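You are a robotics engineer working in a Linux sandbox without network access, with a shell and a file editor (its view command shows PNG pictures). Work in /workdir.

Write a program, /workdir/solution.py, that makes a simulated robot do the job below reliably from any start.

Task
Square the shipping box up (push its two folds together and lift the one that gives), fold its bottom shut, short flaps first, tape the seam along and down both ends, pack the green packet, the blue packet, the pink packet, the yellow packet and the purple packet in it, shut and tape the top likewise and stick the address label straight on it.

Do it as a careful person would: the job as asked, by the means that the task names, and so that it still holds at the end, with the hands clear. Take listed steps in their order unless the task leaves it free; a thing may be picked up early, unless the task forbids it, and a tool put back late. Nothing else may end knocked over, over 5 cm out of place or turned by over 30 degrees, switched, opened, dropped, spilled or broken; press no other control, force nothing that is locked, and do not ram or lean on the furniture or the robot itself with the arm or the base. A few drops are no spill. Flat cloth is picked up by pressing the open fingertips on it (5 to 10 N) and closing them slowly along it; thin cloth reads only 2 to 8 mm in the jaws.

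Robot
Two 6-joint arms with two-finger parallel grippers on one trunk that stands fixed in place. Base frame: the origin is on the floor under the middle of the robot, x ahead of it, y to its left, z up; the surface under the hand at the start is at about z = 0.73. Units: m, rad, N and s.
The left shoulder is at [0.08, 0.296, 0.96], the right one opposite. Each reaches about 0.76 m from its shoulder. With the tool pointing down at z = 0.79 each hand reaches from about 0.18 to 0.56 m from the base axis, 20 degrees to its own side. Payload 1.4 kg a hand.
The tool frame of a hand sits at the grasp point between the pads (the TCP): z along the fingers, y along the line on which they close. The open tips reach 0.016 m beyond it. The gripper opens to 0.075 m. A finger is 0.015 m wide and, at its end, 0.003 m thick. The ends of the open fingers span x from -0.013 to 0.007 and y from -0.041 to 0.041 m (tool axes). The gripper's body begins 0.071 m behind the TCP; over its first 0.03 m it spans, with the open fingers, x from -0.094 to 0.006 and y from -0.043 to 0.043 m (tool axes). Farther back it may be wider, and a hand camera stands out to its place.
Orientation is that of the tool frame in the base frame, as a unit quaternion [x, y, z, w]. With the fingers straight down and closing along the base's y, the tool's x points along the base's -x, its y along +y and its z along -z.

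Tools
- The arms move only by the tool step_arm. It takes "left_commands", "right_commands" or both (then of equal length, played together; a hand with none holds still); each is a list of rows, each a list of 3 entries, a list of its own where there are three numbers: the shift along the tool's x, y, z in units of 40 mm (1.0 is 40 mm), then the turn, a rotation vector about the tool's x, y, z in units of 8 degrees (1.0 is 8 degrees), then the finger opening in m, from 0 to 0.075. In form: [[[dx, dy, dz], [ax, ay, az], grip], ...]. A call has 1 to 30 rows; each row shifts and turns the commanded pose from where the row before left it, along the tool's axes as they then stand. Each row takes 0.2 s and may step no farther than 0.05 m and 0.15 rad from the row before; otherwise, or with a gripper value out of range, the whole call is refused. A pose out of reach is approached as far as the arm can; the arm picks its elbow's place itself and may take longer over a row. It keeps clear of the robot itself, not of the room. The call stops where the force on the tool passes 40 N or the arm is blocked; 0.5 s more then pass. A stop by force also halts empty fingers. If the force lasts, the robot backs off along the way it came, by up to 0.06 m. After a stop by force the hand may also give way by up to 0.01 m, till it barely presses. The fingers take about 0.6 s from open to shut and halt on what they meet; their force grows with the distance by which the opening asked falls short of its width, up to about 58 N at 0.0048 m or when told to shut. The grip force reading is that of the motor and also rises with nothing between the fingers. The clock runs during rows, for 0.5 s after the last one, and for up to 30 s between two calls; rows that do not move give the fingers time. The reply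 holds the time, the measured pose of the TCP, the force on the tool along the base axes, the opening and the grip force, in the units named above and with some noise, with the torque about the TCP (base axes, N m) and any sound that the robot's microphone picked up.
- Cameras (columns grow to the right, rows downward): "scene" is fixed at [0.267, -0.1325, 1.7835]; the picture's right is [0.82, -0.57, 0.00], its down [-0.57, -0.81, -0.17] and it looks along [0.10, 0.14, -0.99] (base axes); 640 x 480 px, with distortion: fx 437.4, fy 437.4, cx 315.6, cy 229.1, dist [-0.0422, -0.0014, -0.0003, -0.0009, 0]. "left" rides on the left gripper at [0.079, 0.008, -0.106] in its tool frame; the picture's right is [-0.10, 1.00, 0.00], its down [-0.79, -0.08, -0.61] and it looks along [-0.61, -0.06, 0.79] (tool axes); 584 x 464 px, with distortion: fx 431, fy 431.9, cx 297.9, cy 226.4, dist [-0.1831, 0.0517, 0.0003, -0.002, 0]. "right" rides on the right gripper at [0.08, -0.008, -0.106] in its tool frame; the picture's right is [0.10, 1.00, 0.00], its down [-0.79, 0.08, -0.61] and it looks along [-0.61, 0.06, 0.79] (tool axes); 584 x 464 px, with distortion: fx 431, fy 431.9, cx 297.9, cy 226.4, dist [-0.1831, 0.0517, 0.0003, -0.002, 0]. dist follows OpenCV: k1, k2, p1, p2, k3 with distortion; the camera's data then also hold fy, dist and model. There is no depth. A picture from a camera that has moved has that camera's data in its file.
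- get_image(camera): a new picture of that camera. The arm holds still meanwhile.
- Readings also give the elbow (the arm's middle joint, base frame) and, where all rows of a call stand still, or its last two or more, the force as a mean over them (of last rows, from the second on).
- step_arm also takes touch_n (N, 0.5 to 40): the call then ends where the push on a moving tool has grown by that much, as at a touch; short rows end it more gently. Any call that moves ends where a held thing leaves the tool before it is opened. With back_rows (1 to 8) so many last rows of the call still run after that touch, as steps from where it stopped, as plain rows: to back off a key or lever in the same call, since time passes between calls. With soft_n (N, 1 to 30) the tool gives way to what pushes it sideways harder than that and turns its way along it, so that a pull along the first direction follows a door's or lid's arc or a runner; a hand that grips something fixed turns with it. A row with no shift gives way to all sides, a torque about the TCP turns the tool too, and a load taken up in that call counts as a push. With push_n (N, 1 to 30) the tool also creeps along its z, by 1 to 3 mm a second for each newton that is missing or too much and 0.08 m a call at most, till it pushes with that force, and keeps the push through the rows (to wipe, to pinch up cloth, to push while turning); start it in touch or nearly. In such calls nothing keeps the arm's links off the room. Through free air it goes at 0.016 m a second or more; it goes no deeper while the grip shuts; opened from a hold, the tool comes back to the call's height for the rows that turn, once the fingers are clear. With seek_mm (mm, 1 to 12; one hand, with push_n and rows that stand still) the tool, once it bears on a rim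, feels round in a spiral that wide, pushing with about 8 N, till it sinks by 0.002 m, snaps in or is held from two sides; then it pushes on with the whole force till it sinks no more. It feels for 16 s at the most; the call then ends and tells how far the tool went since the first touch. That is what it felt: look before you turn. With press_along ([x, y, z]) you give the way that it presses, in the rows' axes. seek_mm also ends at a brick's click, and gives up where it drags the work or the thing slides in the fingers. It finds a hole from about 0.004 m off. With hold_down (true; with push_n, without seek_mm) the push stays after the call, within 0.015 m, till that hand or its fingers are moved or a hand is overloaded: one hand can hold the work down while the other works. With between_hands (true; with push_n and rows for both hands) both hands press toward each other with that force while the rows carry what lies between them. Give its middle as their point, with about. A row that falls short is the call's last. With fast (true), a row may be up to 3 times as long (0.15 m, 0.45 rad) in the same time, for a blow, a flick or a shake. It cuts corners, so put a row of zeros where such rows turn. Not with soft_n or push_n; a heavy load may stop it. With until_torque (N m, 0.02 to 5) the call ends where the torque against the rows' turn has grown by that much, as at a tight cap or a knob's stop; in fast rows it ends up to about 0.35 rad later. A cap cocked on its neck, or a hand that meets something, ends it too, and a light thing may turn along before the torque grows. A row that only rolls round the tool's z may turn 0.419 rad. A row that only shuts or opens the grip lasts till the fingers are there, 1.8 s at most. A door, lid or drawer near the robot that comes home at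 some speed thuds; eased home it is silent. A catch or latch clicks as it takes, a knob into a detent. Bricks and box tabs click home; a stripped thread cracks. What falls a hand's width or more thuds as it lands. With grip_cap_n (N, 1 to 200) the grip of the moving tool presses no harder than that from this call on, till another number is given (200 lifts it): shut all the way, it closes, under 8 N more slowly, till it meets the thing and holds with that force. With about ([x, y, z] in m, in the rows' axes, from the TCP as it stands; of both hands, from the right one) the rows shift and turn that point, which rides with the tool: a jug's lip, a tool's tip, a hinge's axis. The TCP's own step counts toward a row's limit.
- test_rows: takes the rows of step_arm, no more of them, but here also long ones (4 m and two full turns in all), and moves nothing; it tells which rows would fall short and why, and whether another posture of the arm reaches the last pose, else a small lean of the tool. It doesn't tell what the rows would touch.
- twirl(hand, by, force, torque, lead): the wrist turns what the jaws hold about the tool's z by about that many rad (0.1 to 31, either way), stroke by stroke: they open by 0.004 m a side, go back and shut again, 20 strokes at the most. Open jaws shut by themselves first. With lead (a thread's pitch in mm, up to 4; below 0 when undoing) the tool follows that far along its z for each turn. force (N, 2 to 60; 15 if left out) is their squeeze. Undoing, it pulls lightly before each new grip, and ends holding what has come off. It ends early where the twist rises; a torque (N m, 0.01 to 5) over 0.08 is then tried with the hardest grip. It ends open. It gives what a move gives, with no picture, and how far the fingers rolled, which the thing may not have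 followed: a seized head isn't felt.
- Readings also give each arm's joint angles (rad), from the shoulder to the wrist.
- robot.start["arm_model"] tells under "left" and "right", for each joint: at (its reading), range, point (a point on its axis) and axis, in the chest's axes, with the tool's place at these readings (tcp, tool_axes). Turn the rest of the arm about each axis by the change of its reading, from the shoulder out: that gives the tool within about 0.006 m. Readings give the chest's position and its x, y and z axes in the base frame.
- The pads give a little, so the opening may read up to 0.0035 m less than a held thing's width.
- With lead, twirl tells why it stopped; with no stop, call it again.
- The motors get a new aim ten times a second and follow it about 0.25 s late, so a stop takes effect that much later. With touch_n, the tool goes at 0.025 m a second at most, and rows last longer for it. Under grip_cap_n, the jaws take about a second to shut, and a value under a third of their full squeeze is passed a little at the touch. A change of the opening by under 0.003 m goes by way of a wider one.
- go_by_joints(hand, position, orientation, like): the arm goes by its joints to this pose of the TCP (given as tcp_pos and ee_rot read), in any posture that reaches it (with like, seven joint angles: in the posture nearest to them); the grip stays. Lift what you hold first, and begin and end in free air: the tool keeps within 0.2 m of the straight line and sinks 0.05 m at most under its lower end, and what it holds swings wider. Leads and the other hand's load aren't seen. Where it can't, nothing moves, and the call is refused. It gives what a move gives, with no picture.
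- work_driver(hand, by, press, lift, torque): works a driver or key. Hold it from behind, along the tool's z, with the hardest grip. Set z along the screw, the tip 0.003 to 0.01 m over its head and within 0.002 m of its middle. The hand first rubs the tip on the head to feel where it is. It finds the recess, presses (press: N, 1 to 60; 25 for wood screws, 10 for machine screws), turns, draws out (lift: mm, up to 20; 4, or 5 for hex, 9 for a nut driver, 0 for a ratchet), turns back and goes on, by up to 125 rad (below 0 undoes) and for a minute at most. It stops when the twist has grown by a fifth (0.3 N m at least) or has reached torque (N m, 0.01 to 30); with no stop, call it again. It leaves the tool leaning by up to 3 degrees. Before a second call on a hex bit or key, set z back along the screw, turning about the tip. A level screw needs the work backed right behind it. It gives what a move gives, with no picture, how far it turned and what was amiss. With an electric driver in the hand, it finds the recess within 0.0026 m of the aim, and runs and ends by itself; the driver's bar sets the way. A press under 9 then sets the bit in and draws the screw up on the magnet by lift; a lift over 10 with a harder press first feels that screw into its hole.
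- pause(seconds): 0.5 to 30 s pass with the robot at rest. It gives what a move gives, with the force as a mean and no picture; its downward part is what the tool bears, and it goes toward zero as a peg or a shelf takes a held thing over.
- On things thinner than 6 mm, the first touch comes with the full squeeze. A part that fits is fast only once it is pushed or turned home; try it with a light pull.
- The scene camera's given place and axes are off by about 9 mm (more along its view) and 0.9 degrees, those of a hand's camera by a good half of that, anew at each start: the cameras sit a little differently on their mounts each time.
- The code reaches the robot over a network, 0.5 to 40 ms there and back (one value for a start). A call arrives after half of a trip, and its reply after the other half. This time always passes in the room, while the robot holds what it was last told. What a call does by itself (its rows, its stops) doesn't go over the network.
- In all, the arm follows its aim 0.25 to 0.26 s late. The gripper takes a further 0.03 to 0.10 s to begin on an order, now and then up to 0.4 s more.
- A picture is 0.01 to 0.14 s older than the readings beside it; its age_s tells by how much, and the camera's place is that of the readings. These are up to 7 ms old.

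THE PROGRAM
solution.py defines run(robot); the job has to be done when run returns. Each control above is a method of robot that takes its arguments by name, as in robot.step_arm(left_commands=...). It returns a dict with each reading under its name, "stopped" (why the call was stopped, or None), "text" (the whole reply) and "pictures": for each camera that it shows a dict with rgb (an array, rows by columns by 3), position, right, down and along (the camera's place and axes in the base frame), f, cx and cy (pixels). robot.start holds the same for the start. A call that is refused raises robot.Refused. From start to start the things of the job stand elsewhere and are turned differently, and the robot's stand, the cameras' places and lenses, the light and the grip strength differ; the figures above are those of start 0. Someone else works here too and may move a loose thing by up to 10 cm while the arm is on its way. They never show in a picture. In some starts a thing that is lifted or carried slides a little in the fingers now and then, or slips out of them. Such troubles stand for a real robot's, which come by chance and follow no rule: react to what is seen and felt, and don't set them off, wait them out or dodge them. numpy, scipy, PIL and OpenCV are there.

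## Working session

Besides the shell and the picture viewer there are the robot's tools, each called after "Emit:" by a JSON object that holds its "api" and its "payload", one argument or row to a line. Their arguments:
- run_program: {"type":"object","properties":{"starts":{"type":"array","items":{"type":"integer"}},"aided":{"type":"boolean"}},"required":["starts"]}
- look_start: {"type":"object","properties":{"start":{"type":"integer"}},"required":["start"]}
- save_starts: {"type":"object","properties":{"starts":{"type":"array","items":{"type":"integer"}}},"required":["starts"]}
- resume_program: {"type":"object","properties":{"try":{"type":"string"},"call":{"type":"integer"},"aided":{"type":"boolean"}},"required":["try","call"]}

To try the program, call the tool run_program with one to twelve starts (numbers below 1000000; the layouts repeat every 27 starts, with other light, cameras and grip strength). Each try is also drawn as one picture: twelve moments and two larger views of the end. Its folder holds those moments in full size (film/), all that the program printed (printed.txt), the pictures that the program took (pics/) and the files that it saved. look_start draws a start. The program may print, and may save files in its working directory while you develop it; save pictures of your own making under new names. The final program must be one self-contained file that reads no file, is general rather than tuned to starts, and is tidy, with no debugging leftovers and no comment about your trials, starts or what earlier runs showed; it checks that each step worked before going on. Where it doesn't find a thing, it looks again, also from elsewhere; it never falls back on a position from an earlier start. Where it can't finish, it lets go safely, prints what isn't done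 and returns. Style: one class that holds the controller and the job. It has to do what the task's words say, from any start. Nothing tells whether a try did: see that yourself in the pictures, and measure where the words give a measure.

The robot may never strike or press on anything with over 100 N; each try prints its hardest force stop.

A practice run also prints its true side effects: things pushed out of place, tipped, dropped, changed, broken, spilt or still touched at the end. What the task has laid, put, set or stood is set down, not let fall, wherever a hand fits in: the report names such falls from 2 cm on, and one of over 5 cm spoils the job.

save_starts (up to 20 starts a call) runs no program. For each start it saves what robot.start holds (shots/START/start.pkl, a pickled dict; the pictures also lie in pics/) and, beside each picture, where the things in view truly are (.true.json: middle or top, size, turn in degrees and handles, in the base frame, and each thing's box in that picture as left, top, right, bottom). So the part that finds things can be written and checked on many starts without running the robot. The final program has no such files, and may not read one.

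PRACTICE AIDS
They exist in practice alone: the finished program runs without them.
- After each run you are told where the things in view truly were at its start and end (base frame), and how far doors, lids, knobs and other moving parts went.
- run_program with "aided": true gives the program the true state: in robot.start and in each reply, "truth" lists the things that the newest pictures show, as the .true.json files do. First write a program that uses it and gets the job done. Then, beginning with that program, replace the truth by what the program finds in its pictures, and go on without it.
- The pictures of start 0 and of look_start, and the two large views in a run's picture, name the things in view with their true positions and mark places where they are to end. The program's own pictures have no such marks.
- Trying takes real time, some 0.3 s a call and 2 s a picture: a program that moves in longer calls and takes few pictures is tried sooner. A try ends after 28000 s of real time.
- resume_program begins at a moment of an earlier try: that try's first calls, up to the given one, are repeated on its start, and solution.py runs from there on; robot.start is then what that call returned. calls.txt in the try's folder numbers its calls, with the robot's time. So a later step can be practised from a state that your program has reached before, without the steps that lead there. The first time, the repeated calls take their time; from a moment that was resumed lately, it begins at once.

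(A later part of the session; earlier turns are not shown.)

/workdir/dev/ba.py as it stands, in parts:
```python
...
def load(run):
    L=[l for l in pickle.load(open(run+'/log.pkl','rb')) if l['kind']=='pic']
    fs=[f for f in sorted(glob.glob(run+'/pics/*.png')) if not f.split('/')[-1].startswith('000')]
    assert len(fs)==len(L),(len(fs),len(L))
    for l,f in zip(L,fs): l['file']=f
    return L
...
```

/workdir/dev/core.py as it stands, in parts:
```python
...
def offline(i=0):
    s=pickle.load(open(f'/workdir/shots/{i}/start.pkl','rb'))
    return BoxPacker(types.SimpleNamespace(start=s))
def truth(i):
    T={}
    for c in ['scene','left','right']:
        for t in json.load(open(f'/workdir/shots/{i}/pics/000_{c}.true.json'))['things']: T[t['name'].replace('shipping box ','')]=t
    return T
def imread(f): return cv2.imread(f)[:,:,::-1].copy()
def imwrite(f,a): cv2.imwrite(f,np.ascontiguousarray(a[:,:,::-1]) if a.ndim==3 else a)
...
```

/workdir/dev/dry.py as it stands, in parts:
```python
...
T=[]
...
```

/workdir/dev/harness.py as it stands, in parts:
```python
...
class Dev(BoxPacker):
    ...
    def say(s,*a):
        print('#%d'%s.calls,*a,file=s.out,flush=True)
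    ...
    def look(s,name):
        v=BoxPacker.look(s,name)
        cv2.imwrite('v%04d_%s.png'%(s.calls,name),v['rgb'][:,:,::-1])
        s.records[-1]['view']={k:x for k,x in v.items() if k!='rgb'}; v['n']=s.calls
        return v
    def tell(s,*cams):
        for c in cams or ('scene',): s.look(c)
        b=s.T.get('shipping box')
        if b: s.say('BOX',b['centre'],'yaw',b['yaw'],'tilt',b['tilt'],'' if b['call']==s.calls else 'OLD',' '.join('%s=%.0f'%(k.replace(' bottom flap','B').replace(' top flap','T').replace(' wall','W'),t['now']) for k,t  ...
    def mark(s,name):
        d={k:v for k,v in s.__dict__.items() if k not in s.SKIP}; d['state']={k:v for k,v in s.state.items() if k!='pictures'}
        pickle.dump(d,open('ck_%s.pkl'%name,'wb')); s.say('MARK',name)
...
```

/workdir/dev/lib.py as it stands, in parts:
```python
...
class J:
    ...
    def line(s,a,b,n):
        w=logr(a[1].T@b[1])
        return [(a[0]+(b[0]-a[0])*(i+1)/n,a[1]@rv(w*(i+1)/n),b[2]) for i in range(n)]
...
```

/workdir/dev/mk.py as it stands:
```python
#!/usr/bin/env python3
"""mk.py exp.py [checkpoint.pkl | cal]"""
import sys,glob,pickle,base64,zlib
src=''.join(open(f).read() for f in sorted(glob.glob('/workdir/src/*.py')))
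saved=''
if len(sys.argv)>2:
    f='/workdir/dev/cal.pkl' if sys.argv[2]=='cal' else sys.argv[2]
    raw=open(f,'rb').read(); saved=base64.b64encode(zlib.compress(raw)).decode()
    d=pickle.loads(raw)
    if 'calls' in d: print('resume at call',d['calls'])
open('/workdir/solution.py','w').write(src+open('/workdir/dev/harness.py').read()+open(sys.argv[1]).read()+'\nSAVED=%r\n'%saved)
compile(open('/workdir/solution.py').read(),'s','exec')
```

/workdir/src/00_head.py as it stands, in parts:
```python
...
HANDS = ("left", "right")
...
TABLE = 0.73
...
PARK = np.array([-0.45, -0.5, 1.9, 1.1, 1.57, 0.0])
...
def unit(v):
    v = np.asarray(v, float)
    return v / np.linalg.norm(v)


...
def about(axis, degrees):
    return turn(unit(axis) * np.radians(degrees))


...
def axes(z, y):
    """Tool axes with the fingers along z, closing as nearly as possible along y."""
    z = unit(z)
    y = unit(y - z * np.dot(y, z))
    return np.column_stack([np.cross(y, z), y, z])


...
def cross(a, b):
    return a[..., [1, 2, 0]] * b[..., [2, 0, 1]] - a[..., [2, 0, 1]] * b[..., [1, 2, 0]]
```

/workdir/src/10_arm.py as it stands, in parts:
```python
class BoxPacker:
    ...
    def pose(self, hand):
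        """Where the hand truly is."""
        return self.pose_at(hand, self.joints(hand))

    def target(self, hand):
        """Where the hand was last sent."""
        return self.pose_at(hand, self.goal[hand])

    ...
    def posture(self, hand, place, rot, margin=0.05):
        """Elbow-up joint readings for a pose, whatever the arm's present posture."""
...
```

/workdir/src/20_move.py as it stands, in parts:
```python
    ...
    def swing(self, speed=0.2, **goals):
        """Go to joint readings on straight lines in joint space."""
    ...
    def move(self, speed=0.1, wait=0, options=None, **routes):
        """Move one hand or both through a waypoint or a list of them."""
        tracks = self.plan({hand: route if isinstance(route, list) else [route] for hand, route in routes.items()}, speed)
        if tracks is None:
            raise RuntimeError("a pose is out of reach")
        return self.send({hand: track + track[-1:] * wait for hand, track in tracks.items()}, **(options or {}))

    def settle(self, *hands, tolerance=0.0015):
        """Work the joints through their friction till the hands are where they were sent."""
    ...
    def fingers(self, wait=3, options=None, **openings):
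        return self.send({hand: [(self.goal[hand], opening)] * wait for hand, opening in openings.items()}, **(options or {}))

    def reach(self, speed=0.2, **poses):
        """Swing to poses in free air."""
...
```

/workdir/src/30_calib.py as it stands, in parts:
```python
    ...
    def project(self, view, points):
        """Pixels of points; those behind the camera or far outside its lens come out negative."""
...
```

```bash
cd /workdir && cat > dev/e2.py <<'E'
def main(d):
    d.swing(left=PARK,right=PARK); d.tell()
    b=d.T['shipping box']; c=np.array(b['centre']); ey=about(Z,b['yaw']+90)@Y; ex=np.cross(ey,Z)
    c[2]=TABLE
    # look at the right gripper with the left camera
    d.reach(right=(np.array([0.40,-0.02,0.84]),axes(-Z,Y),0.0),left=(np.array([0.34,0.16,0.86]),axes([0.1,-0.8,-1],Y)))
    d.look('left')
    d.reach(right=(np.array([0.40,-0.02,0.84]),axes(-Z,X),0.0)); d.look('left'); d.look('scene')
    RL=axes(-Z*np.cos(.6)-ey*np.sin(.6),ey); RR=axes(-Z*np.cos(.75)+ey*np.sin(.75),ey)
    pl=lambda y,z:c+ey*y+Z*z-RL[:,2]*0.016
    pr=lambda y,z:c+ey*y+Z*z-RR[:,2]*0.016
    d.reach(left=(pl(0.135,0.08),RL,0.0),right=(pr(-0.305,0.1),RR,0.0))
    d.move(left=(pl(0.135,0.02),RL),right=(pr(-0.305,0.02),RR)); d.settle(*HANDS); d.look('left');d.look('right')
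    d.move(0.04,left=(pl(0.135,0.000),RL),right=(pr(-0.305,0.000),RR)); d.tell()
    d.move(0.02,left=(pl(0.125,0.000),RL),right=(pr(-0.275,0.000),RR)); d.tell('scene','right')
    arc=lambda a:(pr(-0.12-0.15*np.cos(np.radians(a))-0.006*np.sin(np.radians(a)),0.15*np.sin(np.radians(a))),RR)
    for rng in ((4,7,10),(15,20,30),(40,50,60),(70,80,90)):
        d.move(0.04,right=[arc(a) for a in rng]); d.tell('scene','right')
    d.mark('sq')
    for a in (80,70,60,45):
        d.move(0.04,right=arc(a)); d.tell()
E
dev/mk.py dev/e2.py cal && dev/dry.py 9
```

```text
Traceback (most recent call last):
  File "solution.py", line 502, in run
    try: main(d)
         ~~~~^^^
  File "solution.py", line 513, in main
    d.reach(right=(np.array([0.40,-0.02,0.84]),axes(-Z,X),0.0)); d.look('left'); d.look('scene')
    ~~~~~~~^^^^^^^^^^^^^^^^^^^^^^^^^^^^^^^^^^^^^^^^^^^^^^^^^^^^
  File "solution.py", line 256, in reach
    raise RuntimeError("a pose is out of reach")
RuntimeError: a pose is out of reach

dry: 8 s, 4 calls
```

```bash
cd /workdir && sed -i 's/axes(-Z,X),0.0/axes(-Z,-X),0.0/' dev/e2.py && dev/mk.py dev/e2.py cal && dev/dry.py 9
```

```text
dry: 35 s, 36 calls
```

Emit:
{"api": "run_program", "payload": {
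  "starts": [9],
  "aided": true
}}

```text
start 9: the program ran to its end; ended at 39 s after 39 calls; force stops 0; side effects: tape gun is still touched; picture: runs/008_start9/film.png
truly, at the start (base frame, m): shipping box middle [0.415, 0.185, 0.732], turned -90.0 degrees; green packet middle [0.61, 0.27, 0.746], turned -87.0 degrees; shipping box inside top [0.37, 0.185, 0.818], turned -90.0 degrees; blue packet middle [0.61, 0.15, 0.745], turned -92.0 degrees; pink packet middle [0.654, 0.033, 0.742], turned -7.0 degrees; yellow packet middle [0.651, -0.132, 0.744], turned -78.0 degrees; purple packet middle [0.391, -0.2, 0.742], turned 75.0 degrees; address label middle [0.48, -0.2, 0.805], turned -90.0 degrees; shipping box back bottom flap middle [0.321, 0.015, 0.742], turned to 0.0 degrees (shut 90.0, open 0.0); shipping box back wall middle [0.415, 0.015, 0.742], turned to 178.0 degrees (shut 90.0, open 0.0); shipping box left bottom flap middle [0.325, 0.22, 0.739], turned to 0.0 degrees (shut 90.0, open 0.0); shipping box back top flap middle [0.509, 0.015, 0.742], turned to 0.0 degrees (shut 90.0, open 0.0); label feeder middle [0.506, -0.2, 0.767], turned -90.0 degrees; shipping box front bottom flap middle [0.321, 0.185, 0.732], turned to 0.0 degrees (shut 90.0, open 0.0); shipping box left wall middle [0.415, 0.22, 0.739], turned to 2.0 degrees (shut 90.0, open 0.0); shipping box left top flap middle [0.505, 0.22, 0.739], turned to 0.0 degrees (shut 90.0, open 0.0)
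truly, at the end (base frame, m): shipping box middle [0.415, 0.185, 0.732], turned -90.0 degrees; green packet middle [0.61, 0.27, 0.746], turned -87.0 degrees; shipping box inside top [0.37, 0.185, 0.818], turned -90.0 degrees; blue packet middle [0.61, 0.15, 0.745], turned -92.0 degrees; pink packet middle [0.654, 0.033, 0.742], turned -7.0 degrees; yellow packet middle [0.651, -0.132, 0.744], turned -78.0 degrees; purple packet middle [0.391, -0.2, 0.742], turned 75.0 degrees; address label middle [0.479, -0.195, 0.805], turned -93.0 degrees; shipping box left wall middle [0.415, 0.22, 0.739], turned to 2.0 degrees (shut 90.0, open 0.0); shipping box right wall middle [0.415, -0.02, 0.735], turned to 2.0 degrees (shut 90.0, open 0.0); red tape gun middle [0.474, 0.409, 0.759], turned 10.0 degrees; shipping box back wall middle [0.415, 0.015, 0.742], turned to 178.0 degrees (shut 90.0, open 0.0); shipping box left top flap middle [0.505, 0.22, 0.739], turned to 0.0 degrees (shut 90.0, open 0.0); shipping box left bottom flap middle [0.325, 0.22, 0.739], turned to 0.0 degrees (shut 90.0, open 0.0); shipping box right bottom flap middle [0.325, -0.02, 0.735], turned to -0.0 degrees (shut 90.0, open 0.0); shipping box right top flap middle [0.505, -0.02, 0.735], turned to -0.0 degrees (shut 90.0, open 0.0)
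truly, parts that move: shipping box back bottom flap turns from 90 (shut) to 0 (open) degrees: 0 at the start, 0 to 0 on the way, 0 at the end; shipping box back wall turns from 90 (shut) to 0 (open) degrees: 178 at the start, 178 to 178 on the way, 178 at the end; shipping box left bottom flap turns from 90 (shut) to 0 (open) degrees: 0 at the start, 0 to 0 on the way, 0 at the end; shipping box back top flap turns from 90 (shut) to 0 (open) degrees: 0 at the start, 0 to 0 on the way, 0 at the end; shipping box front bottom flap turns from 90 (shut) to 0 (open) degrees: 0 at the start, 0 to 0 on the way, 0 at the end; shipping box left wall turns from 90 (shut) to 0 (open) degrees: 2 at the start, 2 to 2 on the way, 2 at the end; shipping box left top flap turns from 90 (shut) to 0 (open) degrees: 0 at the start, 0 to 0 on the way, 0 at the end; shipping box front top flap turns from 90 (shut) to 0 (open) degrees: 0 at the start, 0 to 0 on the way, 0 at the end
```

```bash
cd /workdir && cat runs/008_start9/log.txt | cut -c1-260; ls runs/008_start9; cat dev/mont.py
```

```text
#1 3.4 |l [0.268 0.396 1.071] e[-1.4 -1.3 -0.4] 0.5d F[ 3 -2  1] g74.9/0 |r [ 0.268 -0.4    1.073] e[-0.1  0.6 -0.5] 0.3d F[2 0 2] g75.0/0  
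#2 BOX [0.415, 0.185, 0.732] yaw -90.0 tilt 0  backB=0 backT=0 backW=178 frontB=0 leftB=0 leftT=0 leftW=2
#3 7.8 |l [0.339 0.161 0.859] e[-1.2  0.7 -1. ] 0.6d F[1 1 2] g74.9/0 |r [ 0.397 -0.02   0.84 ] e[-2.7 -0.2 -0. ] 0.3d F[-6 -6  0] g0.0/40  
#5 11.8 |r [ 0.401 -0.02   0.837] e[ 1.3 -0.3 -3. ] 0.4d F[-1 -2  0] g0.0/40  
#8 16.3 |l [0.414 0.329 0.823] e[-0.8  0.1  0.4] 0.3d F[-6 -4  1] g0.0/43 |r [ 0.414 -0.132  0.841] e[-0.9 -0.7 -0.8] 0.2d F[ 5  0 -1] g0.0/40  
#9 17.6 |l [0.414 0.329 0.762] e[-1.4 -0.3 -1.4] 0.3d F[0 1 1] g0.0/43 |r [ 0.417 -0.126  0.797] e[ 2.   5.4 35. ] 5.1d F[-5 -5 14] g0.0/40  
#10 18.4 |l [0.415 0.329 0.762] e[-0.2  0.2 -1. ] 0.2d F[ 0  0 -1] g0.0/43 |r [ 0.417 -0.125  0.796] e[ 2.   5.6 34.6] 5.3d F[-5 -5 17] g0.0/40  
#11 19.1 |r [ 0.417 -0.125  0.796] e[ 1.6  6.3 34.5] 5.3d F[-7 -7 18] g0.0/41  
#12 19.8 |r [ 0.416 -0.124  0.796] e[ 0.6  6.5 33.9] 5.5d F[-6 -8 21] g0.0/40  
#15 21.1 |l [0.417 0.33  0.756] e[ 1.9  0.8 12.7] 0.2d F[-6 -4  8] g0.0/44 |r [ 0.416 -0.124  0.796] e[ 1.4  6.7 54.3] 7.0d F[-12 -11  27] g0.0/40  
#16 BOX [0.415, 0.185, 0.732] yaw -90.0 tilt 0  backW=178 leftB=0 leftT=0 leftW=2 rightT=-0 rightW=2
#17 23.2 |l [0.418 0.316 0.751] e[ 3.  -2.6  8.3] 1.3d F[0 1 1] g0.0/43 |r [ 0.418 -0.119  0.799] e[  2.8 -17.7  57.7] 9.3d F[-12 -20  28] g0.0/40  
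#19 BOX [0.415, 0.185, 0.732] yaw -90.0 tilt 0  backW=178 leftB=0 leftT=0 leftW=2 rightT=-0 rightW=2
#20 24.7 |r [ 0.419 -0.113  0.798] e[  4.2 -18.4  30.5] 4.7d F[ -1 -14  14] g0.0/41  
#22 BOX [0.415, 0.185, 0.732] yaw -90.0 tilt 0  backW=178 leftB=0 leftT=0 leftW=2 rightT=-0 rightW=2
#23 26.9 |r [ 0.416 -0.078  0.817] e[ 1.1  0.6 -0.1] 0.4d F[ 0  0 -1] g0.0/40  
#25 BOX [0.415, 0.185, 0.732] yaw -90.0 tilt 0  backW=178 leftB=0 leftT=0 leftW=2 rightB=-0 rightT=-0 rightW=2
#26 29.9 |r [ 0.414 -0.026  0.869] e[-0.6 -0.1 -2.3] 0.6d F[ 1 -1 -2] g0.0/40  
#28 BOX [0.415, 0.185, 0.732] yaw -90.0 tilt 0  backB=0 backW=178 frontT=0 leftB=0 leftT=0 leftW=2 rightB=-0 rightT=-0 rightW=2
#29 33.0 |r [0.416 0.049 0.893] e[0.8 1.4 1.6] 0.1d F[-5 -4 -1] g0.0/41  
#31 BOX [0.415, 0.185, 0.732] yaw -90.0 tilt 0  backT=0 backW=178 frontB=0 frontT=0 leftB=0 leftT=0 leftW=2
#31 MARK sq
#32 34.4 |r [0.414 0.021 0.887] e[-0.8 -0.7 -2.6] 0.4d F[8 4 0] g0.0/41  
#33 BOX [0.415, 0.185, 0.732] yaw -90.0 tilt 0  backB=0 backT=0 backW=178 frontB=0 frontT=0 leftB=0 leftT=0 leftW=2
#34 35.8 |r [ 0.416 -0.003  0.88 ] e[ 1.3 -0.1 -2.7] 0.3d F[5 3 0] g0.0/40  
#35 BOX [0.415, 0.185, 0.732] yaw -90.0 tilt 0  backB=0 backT=0 backW=178 frontB=0 frontT=0 leftB=0 leftT=0 leftW=2
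#36 37.2 |r [ 0.414 -0.027  0.869] e[-0.5 -0.4 -2.9] 0.6d F[5 1 0] g0.0/40  
#37 BOX [0.415, 0.185, 0.732] yaw -90.0 tilt 0  backB=0 backT=0 backW=178 frontB=0 frontT=0 leftB=0 leftT=0 leftW=2
#38 38.8 |r [ 0.414 -0.058  0.847] e[-1.1 -1.5 -0.5] 0.1d F[2 1 1] g0.0/40  
#39 BOX [0.415, 0.185, 0.732] yaw -90.0 tilt 0  backB=0 backT=0 backW=178 frontT=0 leftB=0 leftT=0 leftW=2
#39 MARK end
calls.txt
ck_end.pkl
ck_sq.pkl
film
film.png
log.txt
pics
printed.txt
rec.pkl
solution.py
v0002_scene.png
v0004_left.png
v0006_left.png
v0007_scene.png
v0013_left.png
v0014_right.png
v0016_scene.png
v0018_scene.png
v0019_right.png
v0021_scene.png
v0022_right.png
v0024_scene.png
v0025_right.png
v0027_scene.png
v0028_right.png
v0030_scene.png
v0031_right.png
v0033_scene.png
v0035_scene.png
v0037_scene.png
v0039_scene.png
import sys
from PIL import Image, ImageDraw
def mont(files,out,cols=3,scale=1.0,crop=None):
    ims=[Image.open(f).convert('RGB') for f in files]
    if crop: ims=[i.crop(crop) for i in ims]
    w=int(max(i.width for i in ims)*scale);h=int(max(i.height for i in ims)*scale)
    cols=min(cols,len(ims))
    W=Image.new('RGB',(w*cols,h*((len(ims)+cols-1)//cols)))
    for k,im in enumerate(ims):
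        im=im.resize((int(im.width*scale),int(im.height*scale)),Image.LANCZOS)
        ImageDraw.Draw(im).text((3,3),files[k].split('/')[-1],fill=(255,255,0))
        W.paste(im,((k%cols)*w,(k//cols)*h))
    W.save(out)
if __name__=='__main__':
    a=sys.argv[1:]; cols=int(a[0]); scale=float(a[1]); crop=None
    if ',' in a[2]: crop=tuple(map(int,a[2].split(','))); a=a[1:]
    mont(a[2:],'/workdir/v/m.png',cols,scale,crop)
```

View /workdir/runs/008_start9/film.png

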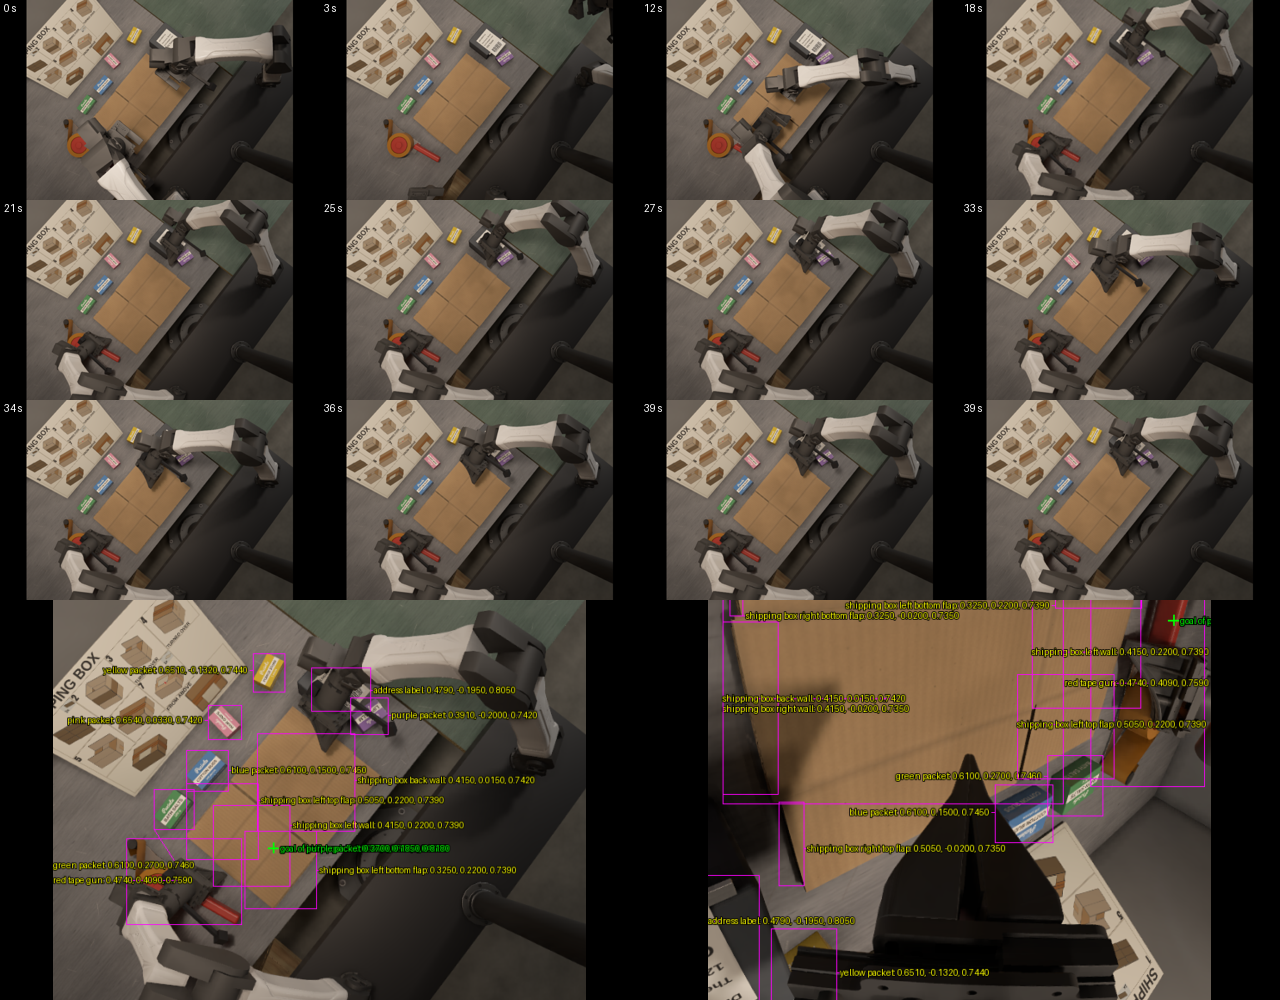

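```bash
cd /workdir && R=runs/008_start9; python3 dev/mont.py 2 1.1 $R/v0004_left.png $R/v0006_left.png $R/v0013_left.png $R/v0014_right.png
```

```text
(no output)
```

View /workdir/v/m.png

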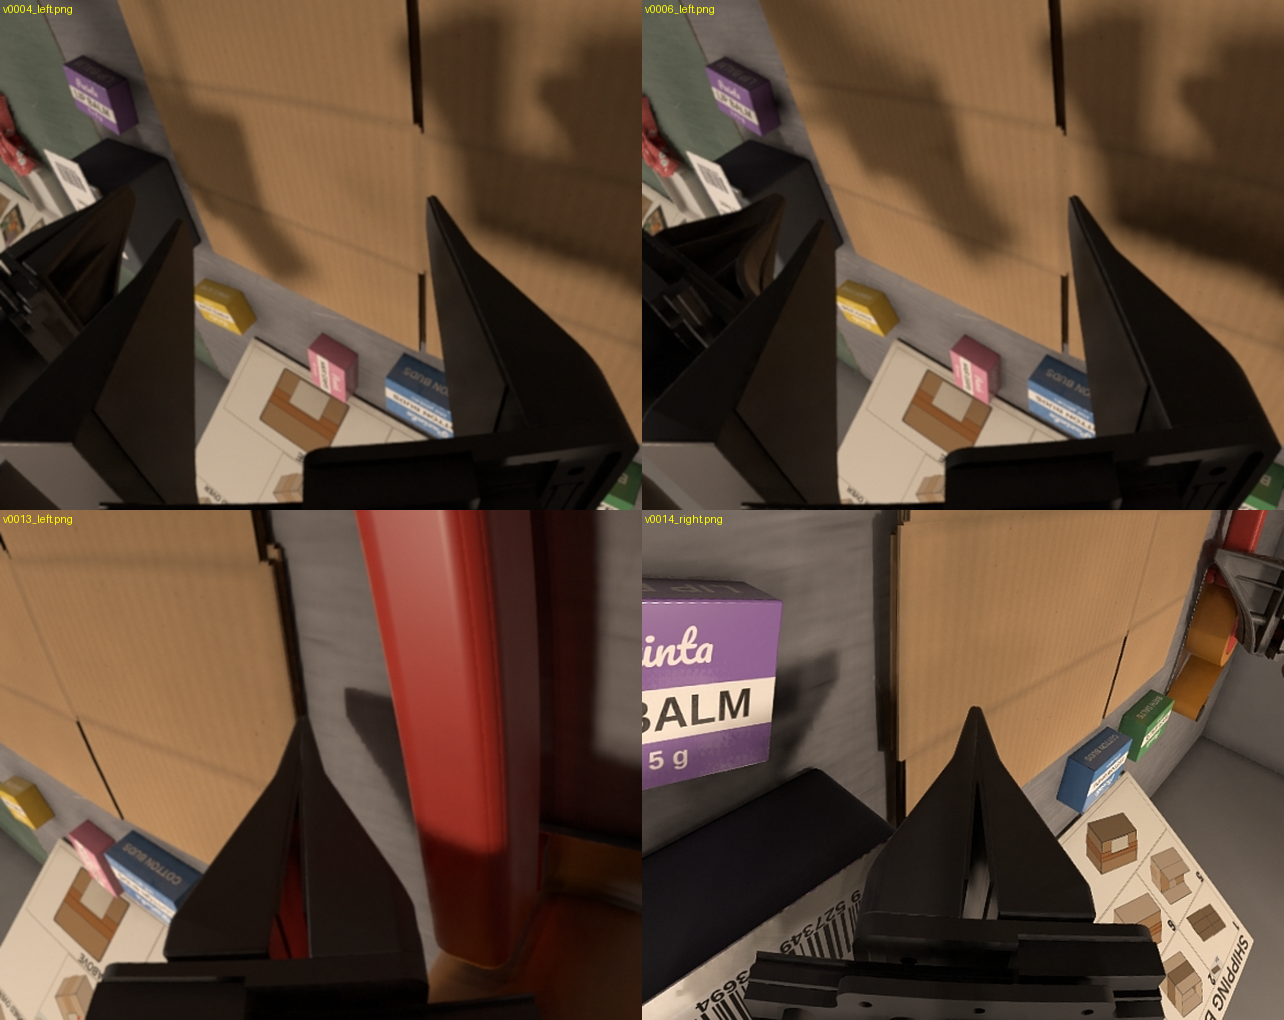

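```bash
cd /workdir && cat >> dev/harness.py <<'E'
def vantage(d,hand,P,dirn,r,up=None):
    dirn=unit(dirn); mp,mr=d.mount[hand]; best=None
    for a in range(0,360,15):
        C=axes(dirn,X if abs(dirn[0])<0.9 else Y)@about(Z,a); R=C@mr.T; p=P-dirn*r-R@mp
        q=d.posture(hand,p,R)
        if q is None: continue
        lo,hi=d.chain[hand]['range'].T; m=min((q-lo).min(),(hi-q).min())+ (R[2,0]*0.2)
        if p[2]>0.8 and (best is None or m>best[0]): best=(m,p,R)
    return best and best[1:]
E
cat > dev/e3.py <<'E'
def main(d):
    d.swing(left=PARK,right=PARK)
    zt=unit([0.8,0.45,-0.25]); P=np.array([0.56,0.03,0.86]); C=P-zt*0.09
    dirn=unit(np.cross(zt,[0.4,-0.7,0.6])); dirn=dirn*-np.sign(dirn[2]); print(dirn)
    v=vantage(d,'left',C,dirn,0.33); 
    yv=np.cross(zt,dirn)
    d.reach(right=(P,axes(zt,yv*np.sign(yv[1])),0.0)); d.reach(left=v)
    R0=d.target('right')[1]; q0=d.goal['right'].copy()
    for g in (0.0,0.075):
        d.fingers(right=g)
        for a in (0,90,-90,180,-180):
            q=q0.copy(); q[5]+=np.radians(a)
            if abs(q[5])<2.0: d.swing(right=q); d.look('left'); d.records[-1]['other']=d.pose('right'); d.say(a)
E
dev/mk.py dev/e3.py cal && dev/dry.py 9; cat /tmp/dry/log.txt | cut -c1-120
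```

```text
[ 0.1005 -0.6138 -0.7831]
dry: 28 s, 13 calls
#1 3.3 |l [0.269 0.397 1.071] e[0. 0. 0.] 0.0d F[ 0  0 -2] g75.0/0 |r [ 0.268 -0.401  1.074] e[0. 0. 0.] 0.0d F[0 0 0] g
#2 8.0 |r [0.56 0.03 0.86] e[0. 0. 0.] 0.0d F[0 0 0] g3.0/0  
#3 13.7 |l [0.459 0.111 1.035] e[0. 0. 0.] 0.0d F[ 0  0 -2] g75.0/0  
#4 14.8 |r [0.56 0.03 0.86] e[0. 0. 0.] 0.0d F[0 0 0] g3.0/0  
#5 15.5 |r [0.56 0.03 0.86] e[0. 0. 0.] 0.0d F[0 0 0] g3.0/0  
#6 0
#7 19.4 |r [0.532 0.085 0.87 ] e[0. 0. 0.] 0.0d F[0 0 0] g3.0/0  
#8 90
#9 20.5 |r [0.532 0.085 0.87 ] e[0. 0. 0.] 0.0d F[0 0 0] g75.0/0  
#10 24.4 |r [0.56 0.03 0.86] e[0. 0. 0.] 0.0d F[0 0 0] g75.0/0  
#11 0
#12 28.3 |r [0.532 0.085 0.87 ] e[0. 0. 0.] 0.0d F[0 0 0] g75.0/0  
#13 90
#13 MARK end
```

Emit:
{"api": "run_program", "payload": {
  "starts": [9]
}}

```text
start 9: the program ran to its end; ended at 29 s after 13 calls; force stops 0; side effects: none; picture: runs/009_start9/film.png
truly, at the start (base frame, m): shipping box middle [0.415, 0.185, 0.732], turned -90.0 degrees; green packet middle [0.61, 0.27, 0.746], turned -87.0 degrees; shipping box inside top [0.37, 0.185, 0.818], turned -90.0 degrees; blue packet middle [0.61, 0.15, 0.745], turned -92.0 degrees; pink packet middle [0.654, 0.033, 0.742], turned -7.0 degrees; yellow packet middle [0.651, -0.132, 0.744], turned -78.0 degrees; purple packet middle [0.391, -0.2, 0.742], turned 75.0 degrees; address label middle [0.48, -0.2, 0.805], turned -90.0 degrees; shipping box back bottom flap middle [0.321, 0.015, 0.742], turned to 0.0 degrees (shut 90.0, open 0.0); shipping box back wall middle [0.415, 0.015, 0.742], turned to 178.0 degrees (shut 90.0, open 0.0); shipping box left bottom flap middle [0.325, 0.22, 0.739], turned to 0.0 degrees (shut 90.0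, open 0.0); shipping box back top flap middle [0.509, 0.015, 0.742], turned to 0.0 degrees (shut 90.0, open 0.0); label feeder middle [0.506, -0.2, 0.767], turned -90.0 degrees; shipping box front bottom flap middle [0.321, 0.185, 0.732], turned to 0.0 degrees (shut 90.0, open 0.0); shipping box left wall middle [0.415, 0.22, 0.739], turned to 2.0 degrees (shut 90.0, open 0.0); shipping box left top flap middle [0.505, 0.22, 0.739], turned to 0.0 degrees (shut 90.0, open 0.0)
truly, at the end (base frame, m): green packet middle [0.61, 0.27, 0.746], turned -87.0 degrees; shipping box inside top [0.37, 0.185, 0.818], turned -90.0 degrees; blue packet middle [0.61, 0.15, 0.745], turned -92.0 degrees; pink packet middle [0.654, 0.033, 0.742], turned -7.0 degrees; yellow packet middle [0.651, -0.132, 0.744], turned -78.0 degrees; purple packet middle [0.391, -0.2, 0.742], turned 75.0 degrees; address label middle [0.48, -0.2, 0.805], turned -90.0 degrees; shipping box back top flap middle [0.509, 0.015, 0.742], turned to 0.0 degrees (shut 90.0, open 0.0); shipping box front top flap middle [0.509, 0.185, 0.732], turned to 0.0 degrees (shut 90.0, open 0.0); shipping box back wall middle [0.415, 0.015, 0.742], turned to 178.0 degrees (shut 90.0, open 0.0); shipping box left top flap middle [0.505, 0.22, 0.739], turned to 0.0 degrees (shut 90.0, open 0.0); shipping box left wall middle [0.415, 0.22, 0.739], turned to 2.0 degrees (shut 90.0, open 0.0); shipping box back bottom flap middle [0.321, 0.015, 0.742], turned to 0.0 degrees (shut 90.0, open 0.0); parcel leaflet middle [0.804, 0.1, 0.863], turned -90.0 degrees; shipping box front bottom flap middle [0.321, 0.185, 0.732], turned to 0.0 degrees (shut 90.0, open 0.0); shipping box left bottom flap middle [0.325, 0.22, 0.739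], turned to 0.0 degrees (shut 90.0, open 0.0)
truly, parts that move: shipping box back bottom flap turns from 90 (shut) to 0 (open) degrees: 0 at the start, 0 to 0 on the way, 0 at the end; shipping box back wall turns from 90 (shut) to 0 (open) degrees: 178 at the start, 178 to 178 on the way, 178 at the end; shipping box left bottom flap turns from 90 (shut) to 0 (open) degrees: 0 at the start, 0 to 0 on the way, 0 at the end; shipping box back top flap turns from 90 (shut) to 0 (open) degrees: 0 at the start, 0 to 0 on the way, 0 at the end; shipping box front bottom flap turns from 90 (shut) to 0 (open) degrees: 0 at the start, 0 to 0 on the way, 0 at the end; shipping box left wall turns from 90 (shut) to 0 (open) degrees: 2 at the start, 2 to 2 on the way, 2 at the end; shipping box left top flap turns from 90 (shut) to 0 (open) degrees: 0 at the start, 0 to 0 on the way, 0 at the end; shipping box front top flap turns from 90 (shut) to 0 (open) degrees: 0 at the start, 0 to 0 on the way, 0 at the end
[ 0.1005 -0.6138 -0.7831]
```

```bash
cd /workdir && cat >> dev/core.py <<'E'
def load_run(R,ck='end'):
    """controller with the run's calibration, its records and its views by call number"""
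    st=int(R.rstrip('/').split('start')[-1].split('_')[0])
    b=offline(st%27); b.__dict__.update(pickle.load(open(f'{R}/ck_{ck}.pkl','rb')))
    rec=pickle.load(open(f'{R}/rec.pkl','rb')); V={}
    for r in rec:
        if 'view' in r:
            v=dict(r['view'],n=r['n']); v['rgb']=imread('%s/v%04d_%s.png'%(R,r['n'],v['name'])); v['truth']={t['name'].replace('shipping box ',''):t for t in r['reply'].get('truth') or []}; v['rec']=r; V[r['n']]=v
    return b,rec,V
def plane_view(b,view,o,u,v,ur,vr,res=0.0005,grid=0.02,gain=1.0):
    us=np.arange(ur[0],ur[1],res); vs=np.arange(vr[1],vr[0],-res)
    px=b.project(view,o+us[None,:,None]*u+vs[:,None,None]*v).astype('f')
    im=cv2.remap(view['rgb'],px[...,0],px[...,1],cv2.INTER_CUBIC)
    if gain!=1: im=(255*(im/255.)**(1/gain)).astype('u1')
    if grid:
        ov=im.copy()
        for g in np.arange(np.ceil(ur[0]/grid),ur[1]/grid)*grid:
            x=int(round((g-ur[0])/res)); cv2.line(ov,(x,0),(x,len(im)),(0,255,255)); cv2.putText(im,'%d'%round(g*1000),(x+1,10),0,0.33,(255,255,0))
        for g in np.arange(np.ceil(vr[0]/grid),vr[1]/grid)*grid:
            y=int(round((vr[1]-g)/res)); cv2.line(ov,(0,y),(im.shape[1],y),(0,255,255)); cv2.putText(im,'%d'%round(g*1000),(1,y-1),0,0.33,(255,255,0))
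        im=cv2.addWeighted(im,0.75,ov,0.25,0)
    return im
E
cat > /tmp/t.py <<'E'
exec(open('/workdir/dev/core.py').read())
b,rec,V=load_run('runs/009_start9')
ims=[]
for n,v in V.items():
    p,R=v['rec']['other']; d=R.T@unit(p-v['place']); print(n,d)
    if abs(d[0])>abs(d[1]): ims.append(plane_view(b,v,p,R[:,2],R[:,1],(-0.25,0.04),(-0.1,0.1),gain=2,res=0.00046))
    else: ims.append(plane_view(b,v,p,R[:,2],R[:,0],(-0.25,0.04),(-0.11,0.09),gain=2,res=0.00046))
imwrite('v/m.png',np.vstack([np.hstack(ims[:2]),np.hstack(ims[2:4])]))
E
python3 /tmp/t.py
```

```text
6 [ 0.9651 -0.0092  0.2616]
8 [ 0.1493 -0.9421  0.3001]
11 [0.9641 0.0025 0.2654]
13 [ 0.1483 -0.9427  0.2989]
```

View /workdir/v/m.png

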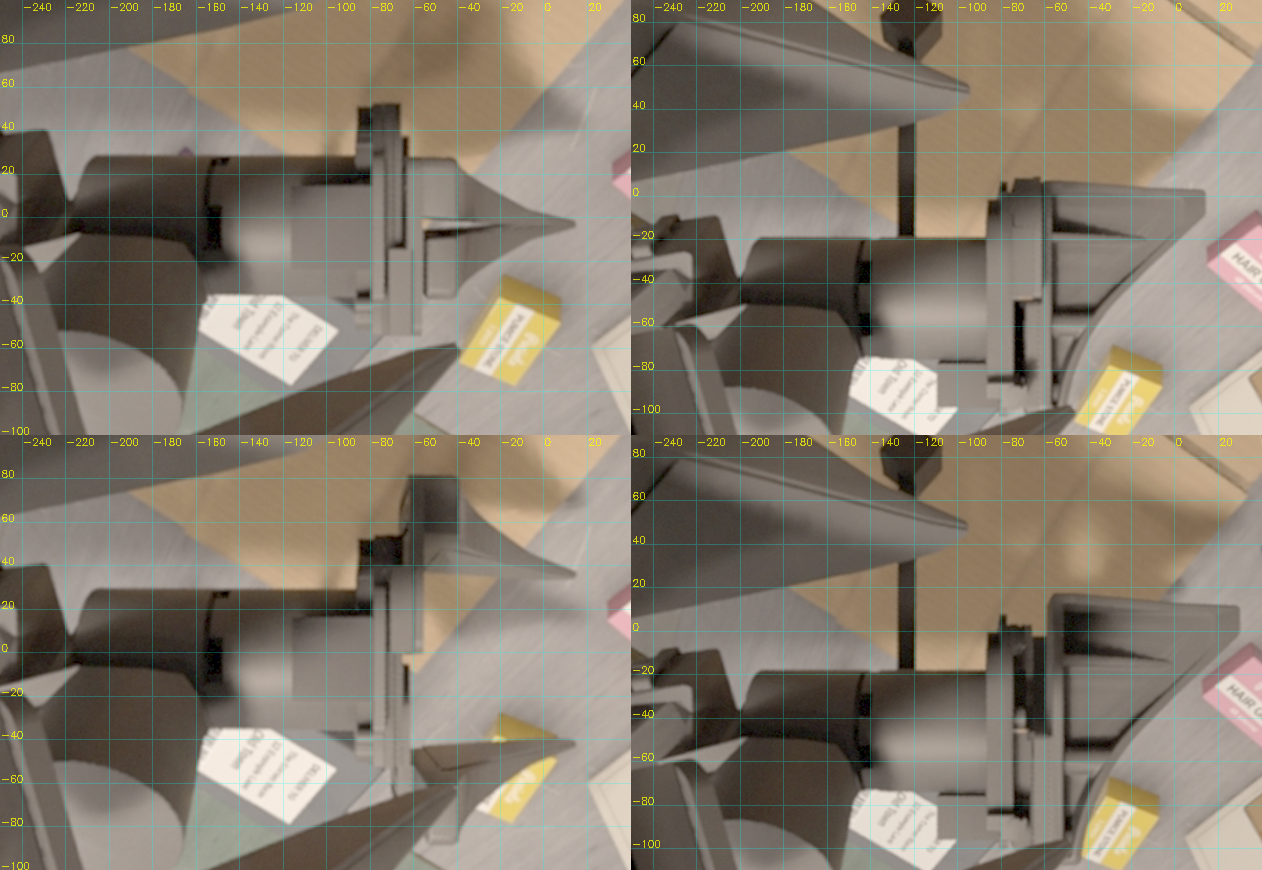

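```bash
cd /workdir
cat > /tmp/t.py <<'E'
exec(open('/workdir/dev/core.py').read())
W=420;tiles=[]
for i in range(27):
    T=truth(i); b=T['shipping box']; c=np.array(b['centre']); R=about(Z,b['yaw']+90)
    im=np.full((150,W//2+10,3),255,'u1')
    f=lambda p:(int((0.62-p[1])*220),int((0.85-p[0])*220))
    def rect(c,yaw,sx,sy,col):
        r=about(Z,yaw); cv2.fillConvexPoly(im,np.array([f(c+r@[a*sx/2,b*sy/2,0]) for a,b in((1,1),(1,-1),(-1,-1),(-1,1))]),col)
    rect(c+R@[0,-0.085,0],b['yaw'],0.41,0.27,(200,160,110)); rect(c+R@[0,-0.085,0],b['yaw'],0.41,0.1,(170,130,80))
    cols={'green packet':(0,160,0),'blue packet':(0,0,255),'pink packet':(255,120,180),'yellow packet':(230,200,0),'purple packet':(130,0,160),'label feeder':(0,0,0),'address label':(180,180,180),'red tape gun':(255,0,0)}
    s='%2d box %.2f %.2f %4.0f'%(i,c[0],c[1],b['yaw']+90)
    for k,col in cols.items():
        if k in T:
            t=T[k]; rect(np.array(t['centre']),t['yaw'],t['size'][0],t['size'][1],col)
            l=R.T@(np.array(t['centre'])-c)
            if k in('label feeder','purple packet','yellow packet','red tape gun'): s+=' | %s %.2f %.2f %4.0f'%(k.split()[-2][:3],l[0],l[1],t['yaw']-b['yaw']-90)
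    for y in(.29,-.29): cv2.circle(im,f([0.2,y]),2,(0,0,0),-1)
    cv2.line(im,f([0.25,0.6]),f([0.25,-0.4]),(200,200,200)); cv2.putText(im,str(i),(2,12),0,0.4,(0,0,0)); im[:,-1]=0; im[-1]=0
    print(s); tiles.append(im)
tiles+= [tiles[0]*0]*3
imwrite('v/m.png',np.vstack([np.hstack(tiles[i:i+6]) for i in range(0,30,6)]))
E
python3 /tmp/t.py
```

```text
 0 box 0.42 0.23    3 | yel 0.21 -0.27   70 | pur -0.11 -0.37 -155
 1 box 0.36 0.18    0 | yel 0.20 -0.30   83 | pur -0.14 -0.36  108 | tap 0.06 0.22   10
 2 box 0.49 0.25   -5 | yel 0.20 -0.28   42 | pur -0.06 -0.38  142
 3 box 0.41 0.23    0 | yel 0.21 -0.36  -37 | pur -0.06 -0.39 -110
 4 box 0.44 0.21   10 | yel 0.18 -0.23   68 | pur -0.14 -0.39  -30
 5 box 0.36 0.28   -2 | yel 0.23 -0.26  -34 | pur -0.07 -0.34   41 | lab 0.09 -0.38  -88
 6 box 0.38 0.22   17 | yel 0.17 -0.41   36 | pur -0.10 -0.36  -69
 7 box 0.28 0.19    7 | yel 0.22 -0.31  168 | pur -0.11 -0.35 -165
 8 box 0.41 0.18    0 | yel 0.23 -0.31  -35 | pur -0.03 -0.42 -109 | lab 0.09 -0.39  -90
 9 box 0.41 0.18    0 | yel 0.24 -0.32  -78 | pur -0.02 -0.39   75 | lab 0.09 -0.39  -90
10 box 0.45 0.15    1 | yel 0.21 -0.17 -123 | pur 0.02 -0.34 -160
11 box 0.41 0.18    0 | yel -0.03 -0.42  103 | pur -0.14 -0.43 -110 | lab 0.09 -0.39  -90 | tap 0.06 0.22   10
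12 box 0.47 0.18    0 | yel 0.22 -0.24  171 | pur -0.11 -0.34 -142 | tap 0.06 0.22   10
13 box 0.41 0.28    0 | yel 0.21 -0.25  -66 | pur -0.08 -0.43   44
14 box 0.35 0.18   18 | yel 0.18 -0.39   51 | pur -0.10 -0.35 -127
15 box 0.42 0.20   -9 | yel 0.26 -0.27   53 | pur -0.01 -0.34   77
16 box 0.41 0.23    0 | yel 0.23 -0.35 -131 | pur -0.12 -0.37   33 | lab 0.09 -0.39  -90
17 box 0.47 0.21  -13 | yel 0.26 -0.23 -135 | pur 0.02 -0.41   46
18 box 0.41 0.23    0 | yel 0.22 -0.37 -128 | pur -0.09 -0.40 -134
19 box 0.41 0.24    8 | yel 0.21 -0.33  -32 | pur -0.05 -0.36   48
20 box 0.47 0.23    0 | yel 0.23 -0.26 -129 | pur -0.10 -0.35 -108
21 box 0.37 0.28    0 | yel 0.11 -0.36  112 | pur -0.13 -0.38  101 | tap 0.04 0.25   15
22 box 0.41 0.16    7 | yel 0.26 -0.27  154 | pur -0.03 -0.36  -34
23 box 0.38 0.26    7 | yel 0.14 -0.32    4 | pur -0.17 -0.35   24 | tap 0.12 0.20   -9
24 box 0.42 0.27   11 | yel 0.22 -0.20   96 | pur -0.10 -0.36   39
25 box 0.36 0.19   16 | yel 0.16 -0.40 -155 | pur -0.12 -0.37 -126
26 box 0.41 0.18    0 | yel 0.23 -0.29   85 | pur -0.04 -0.37  156
```

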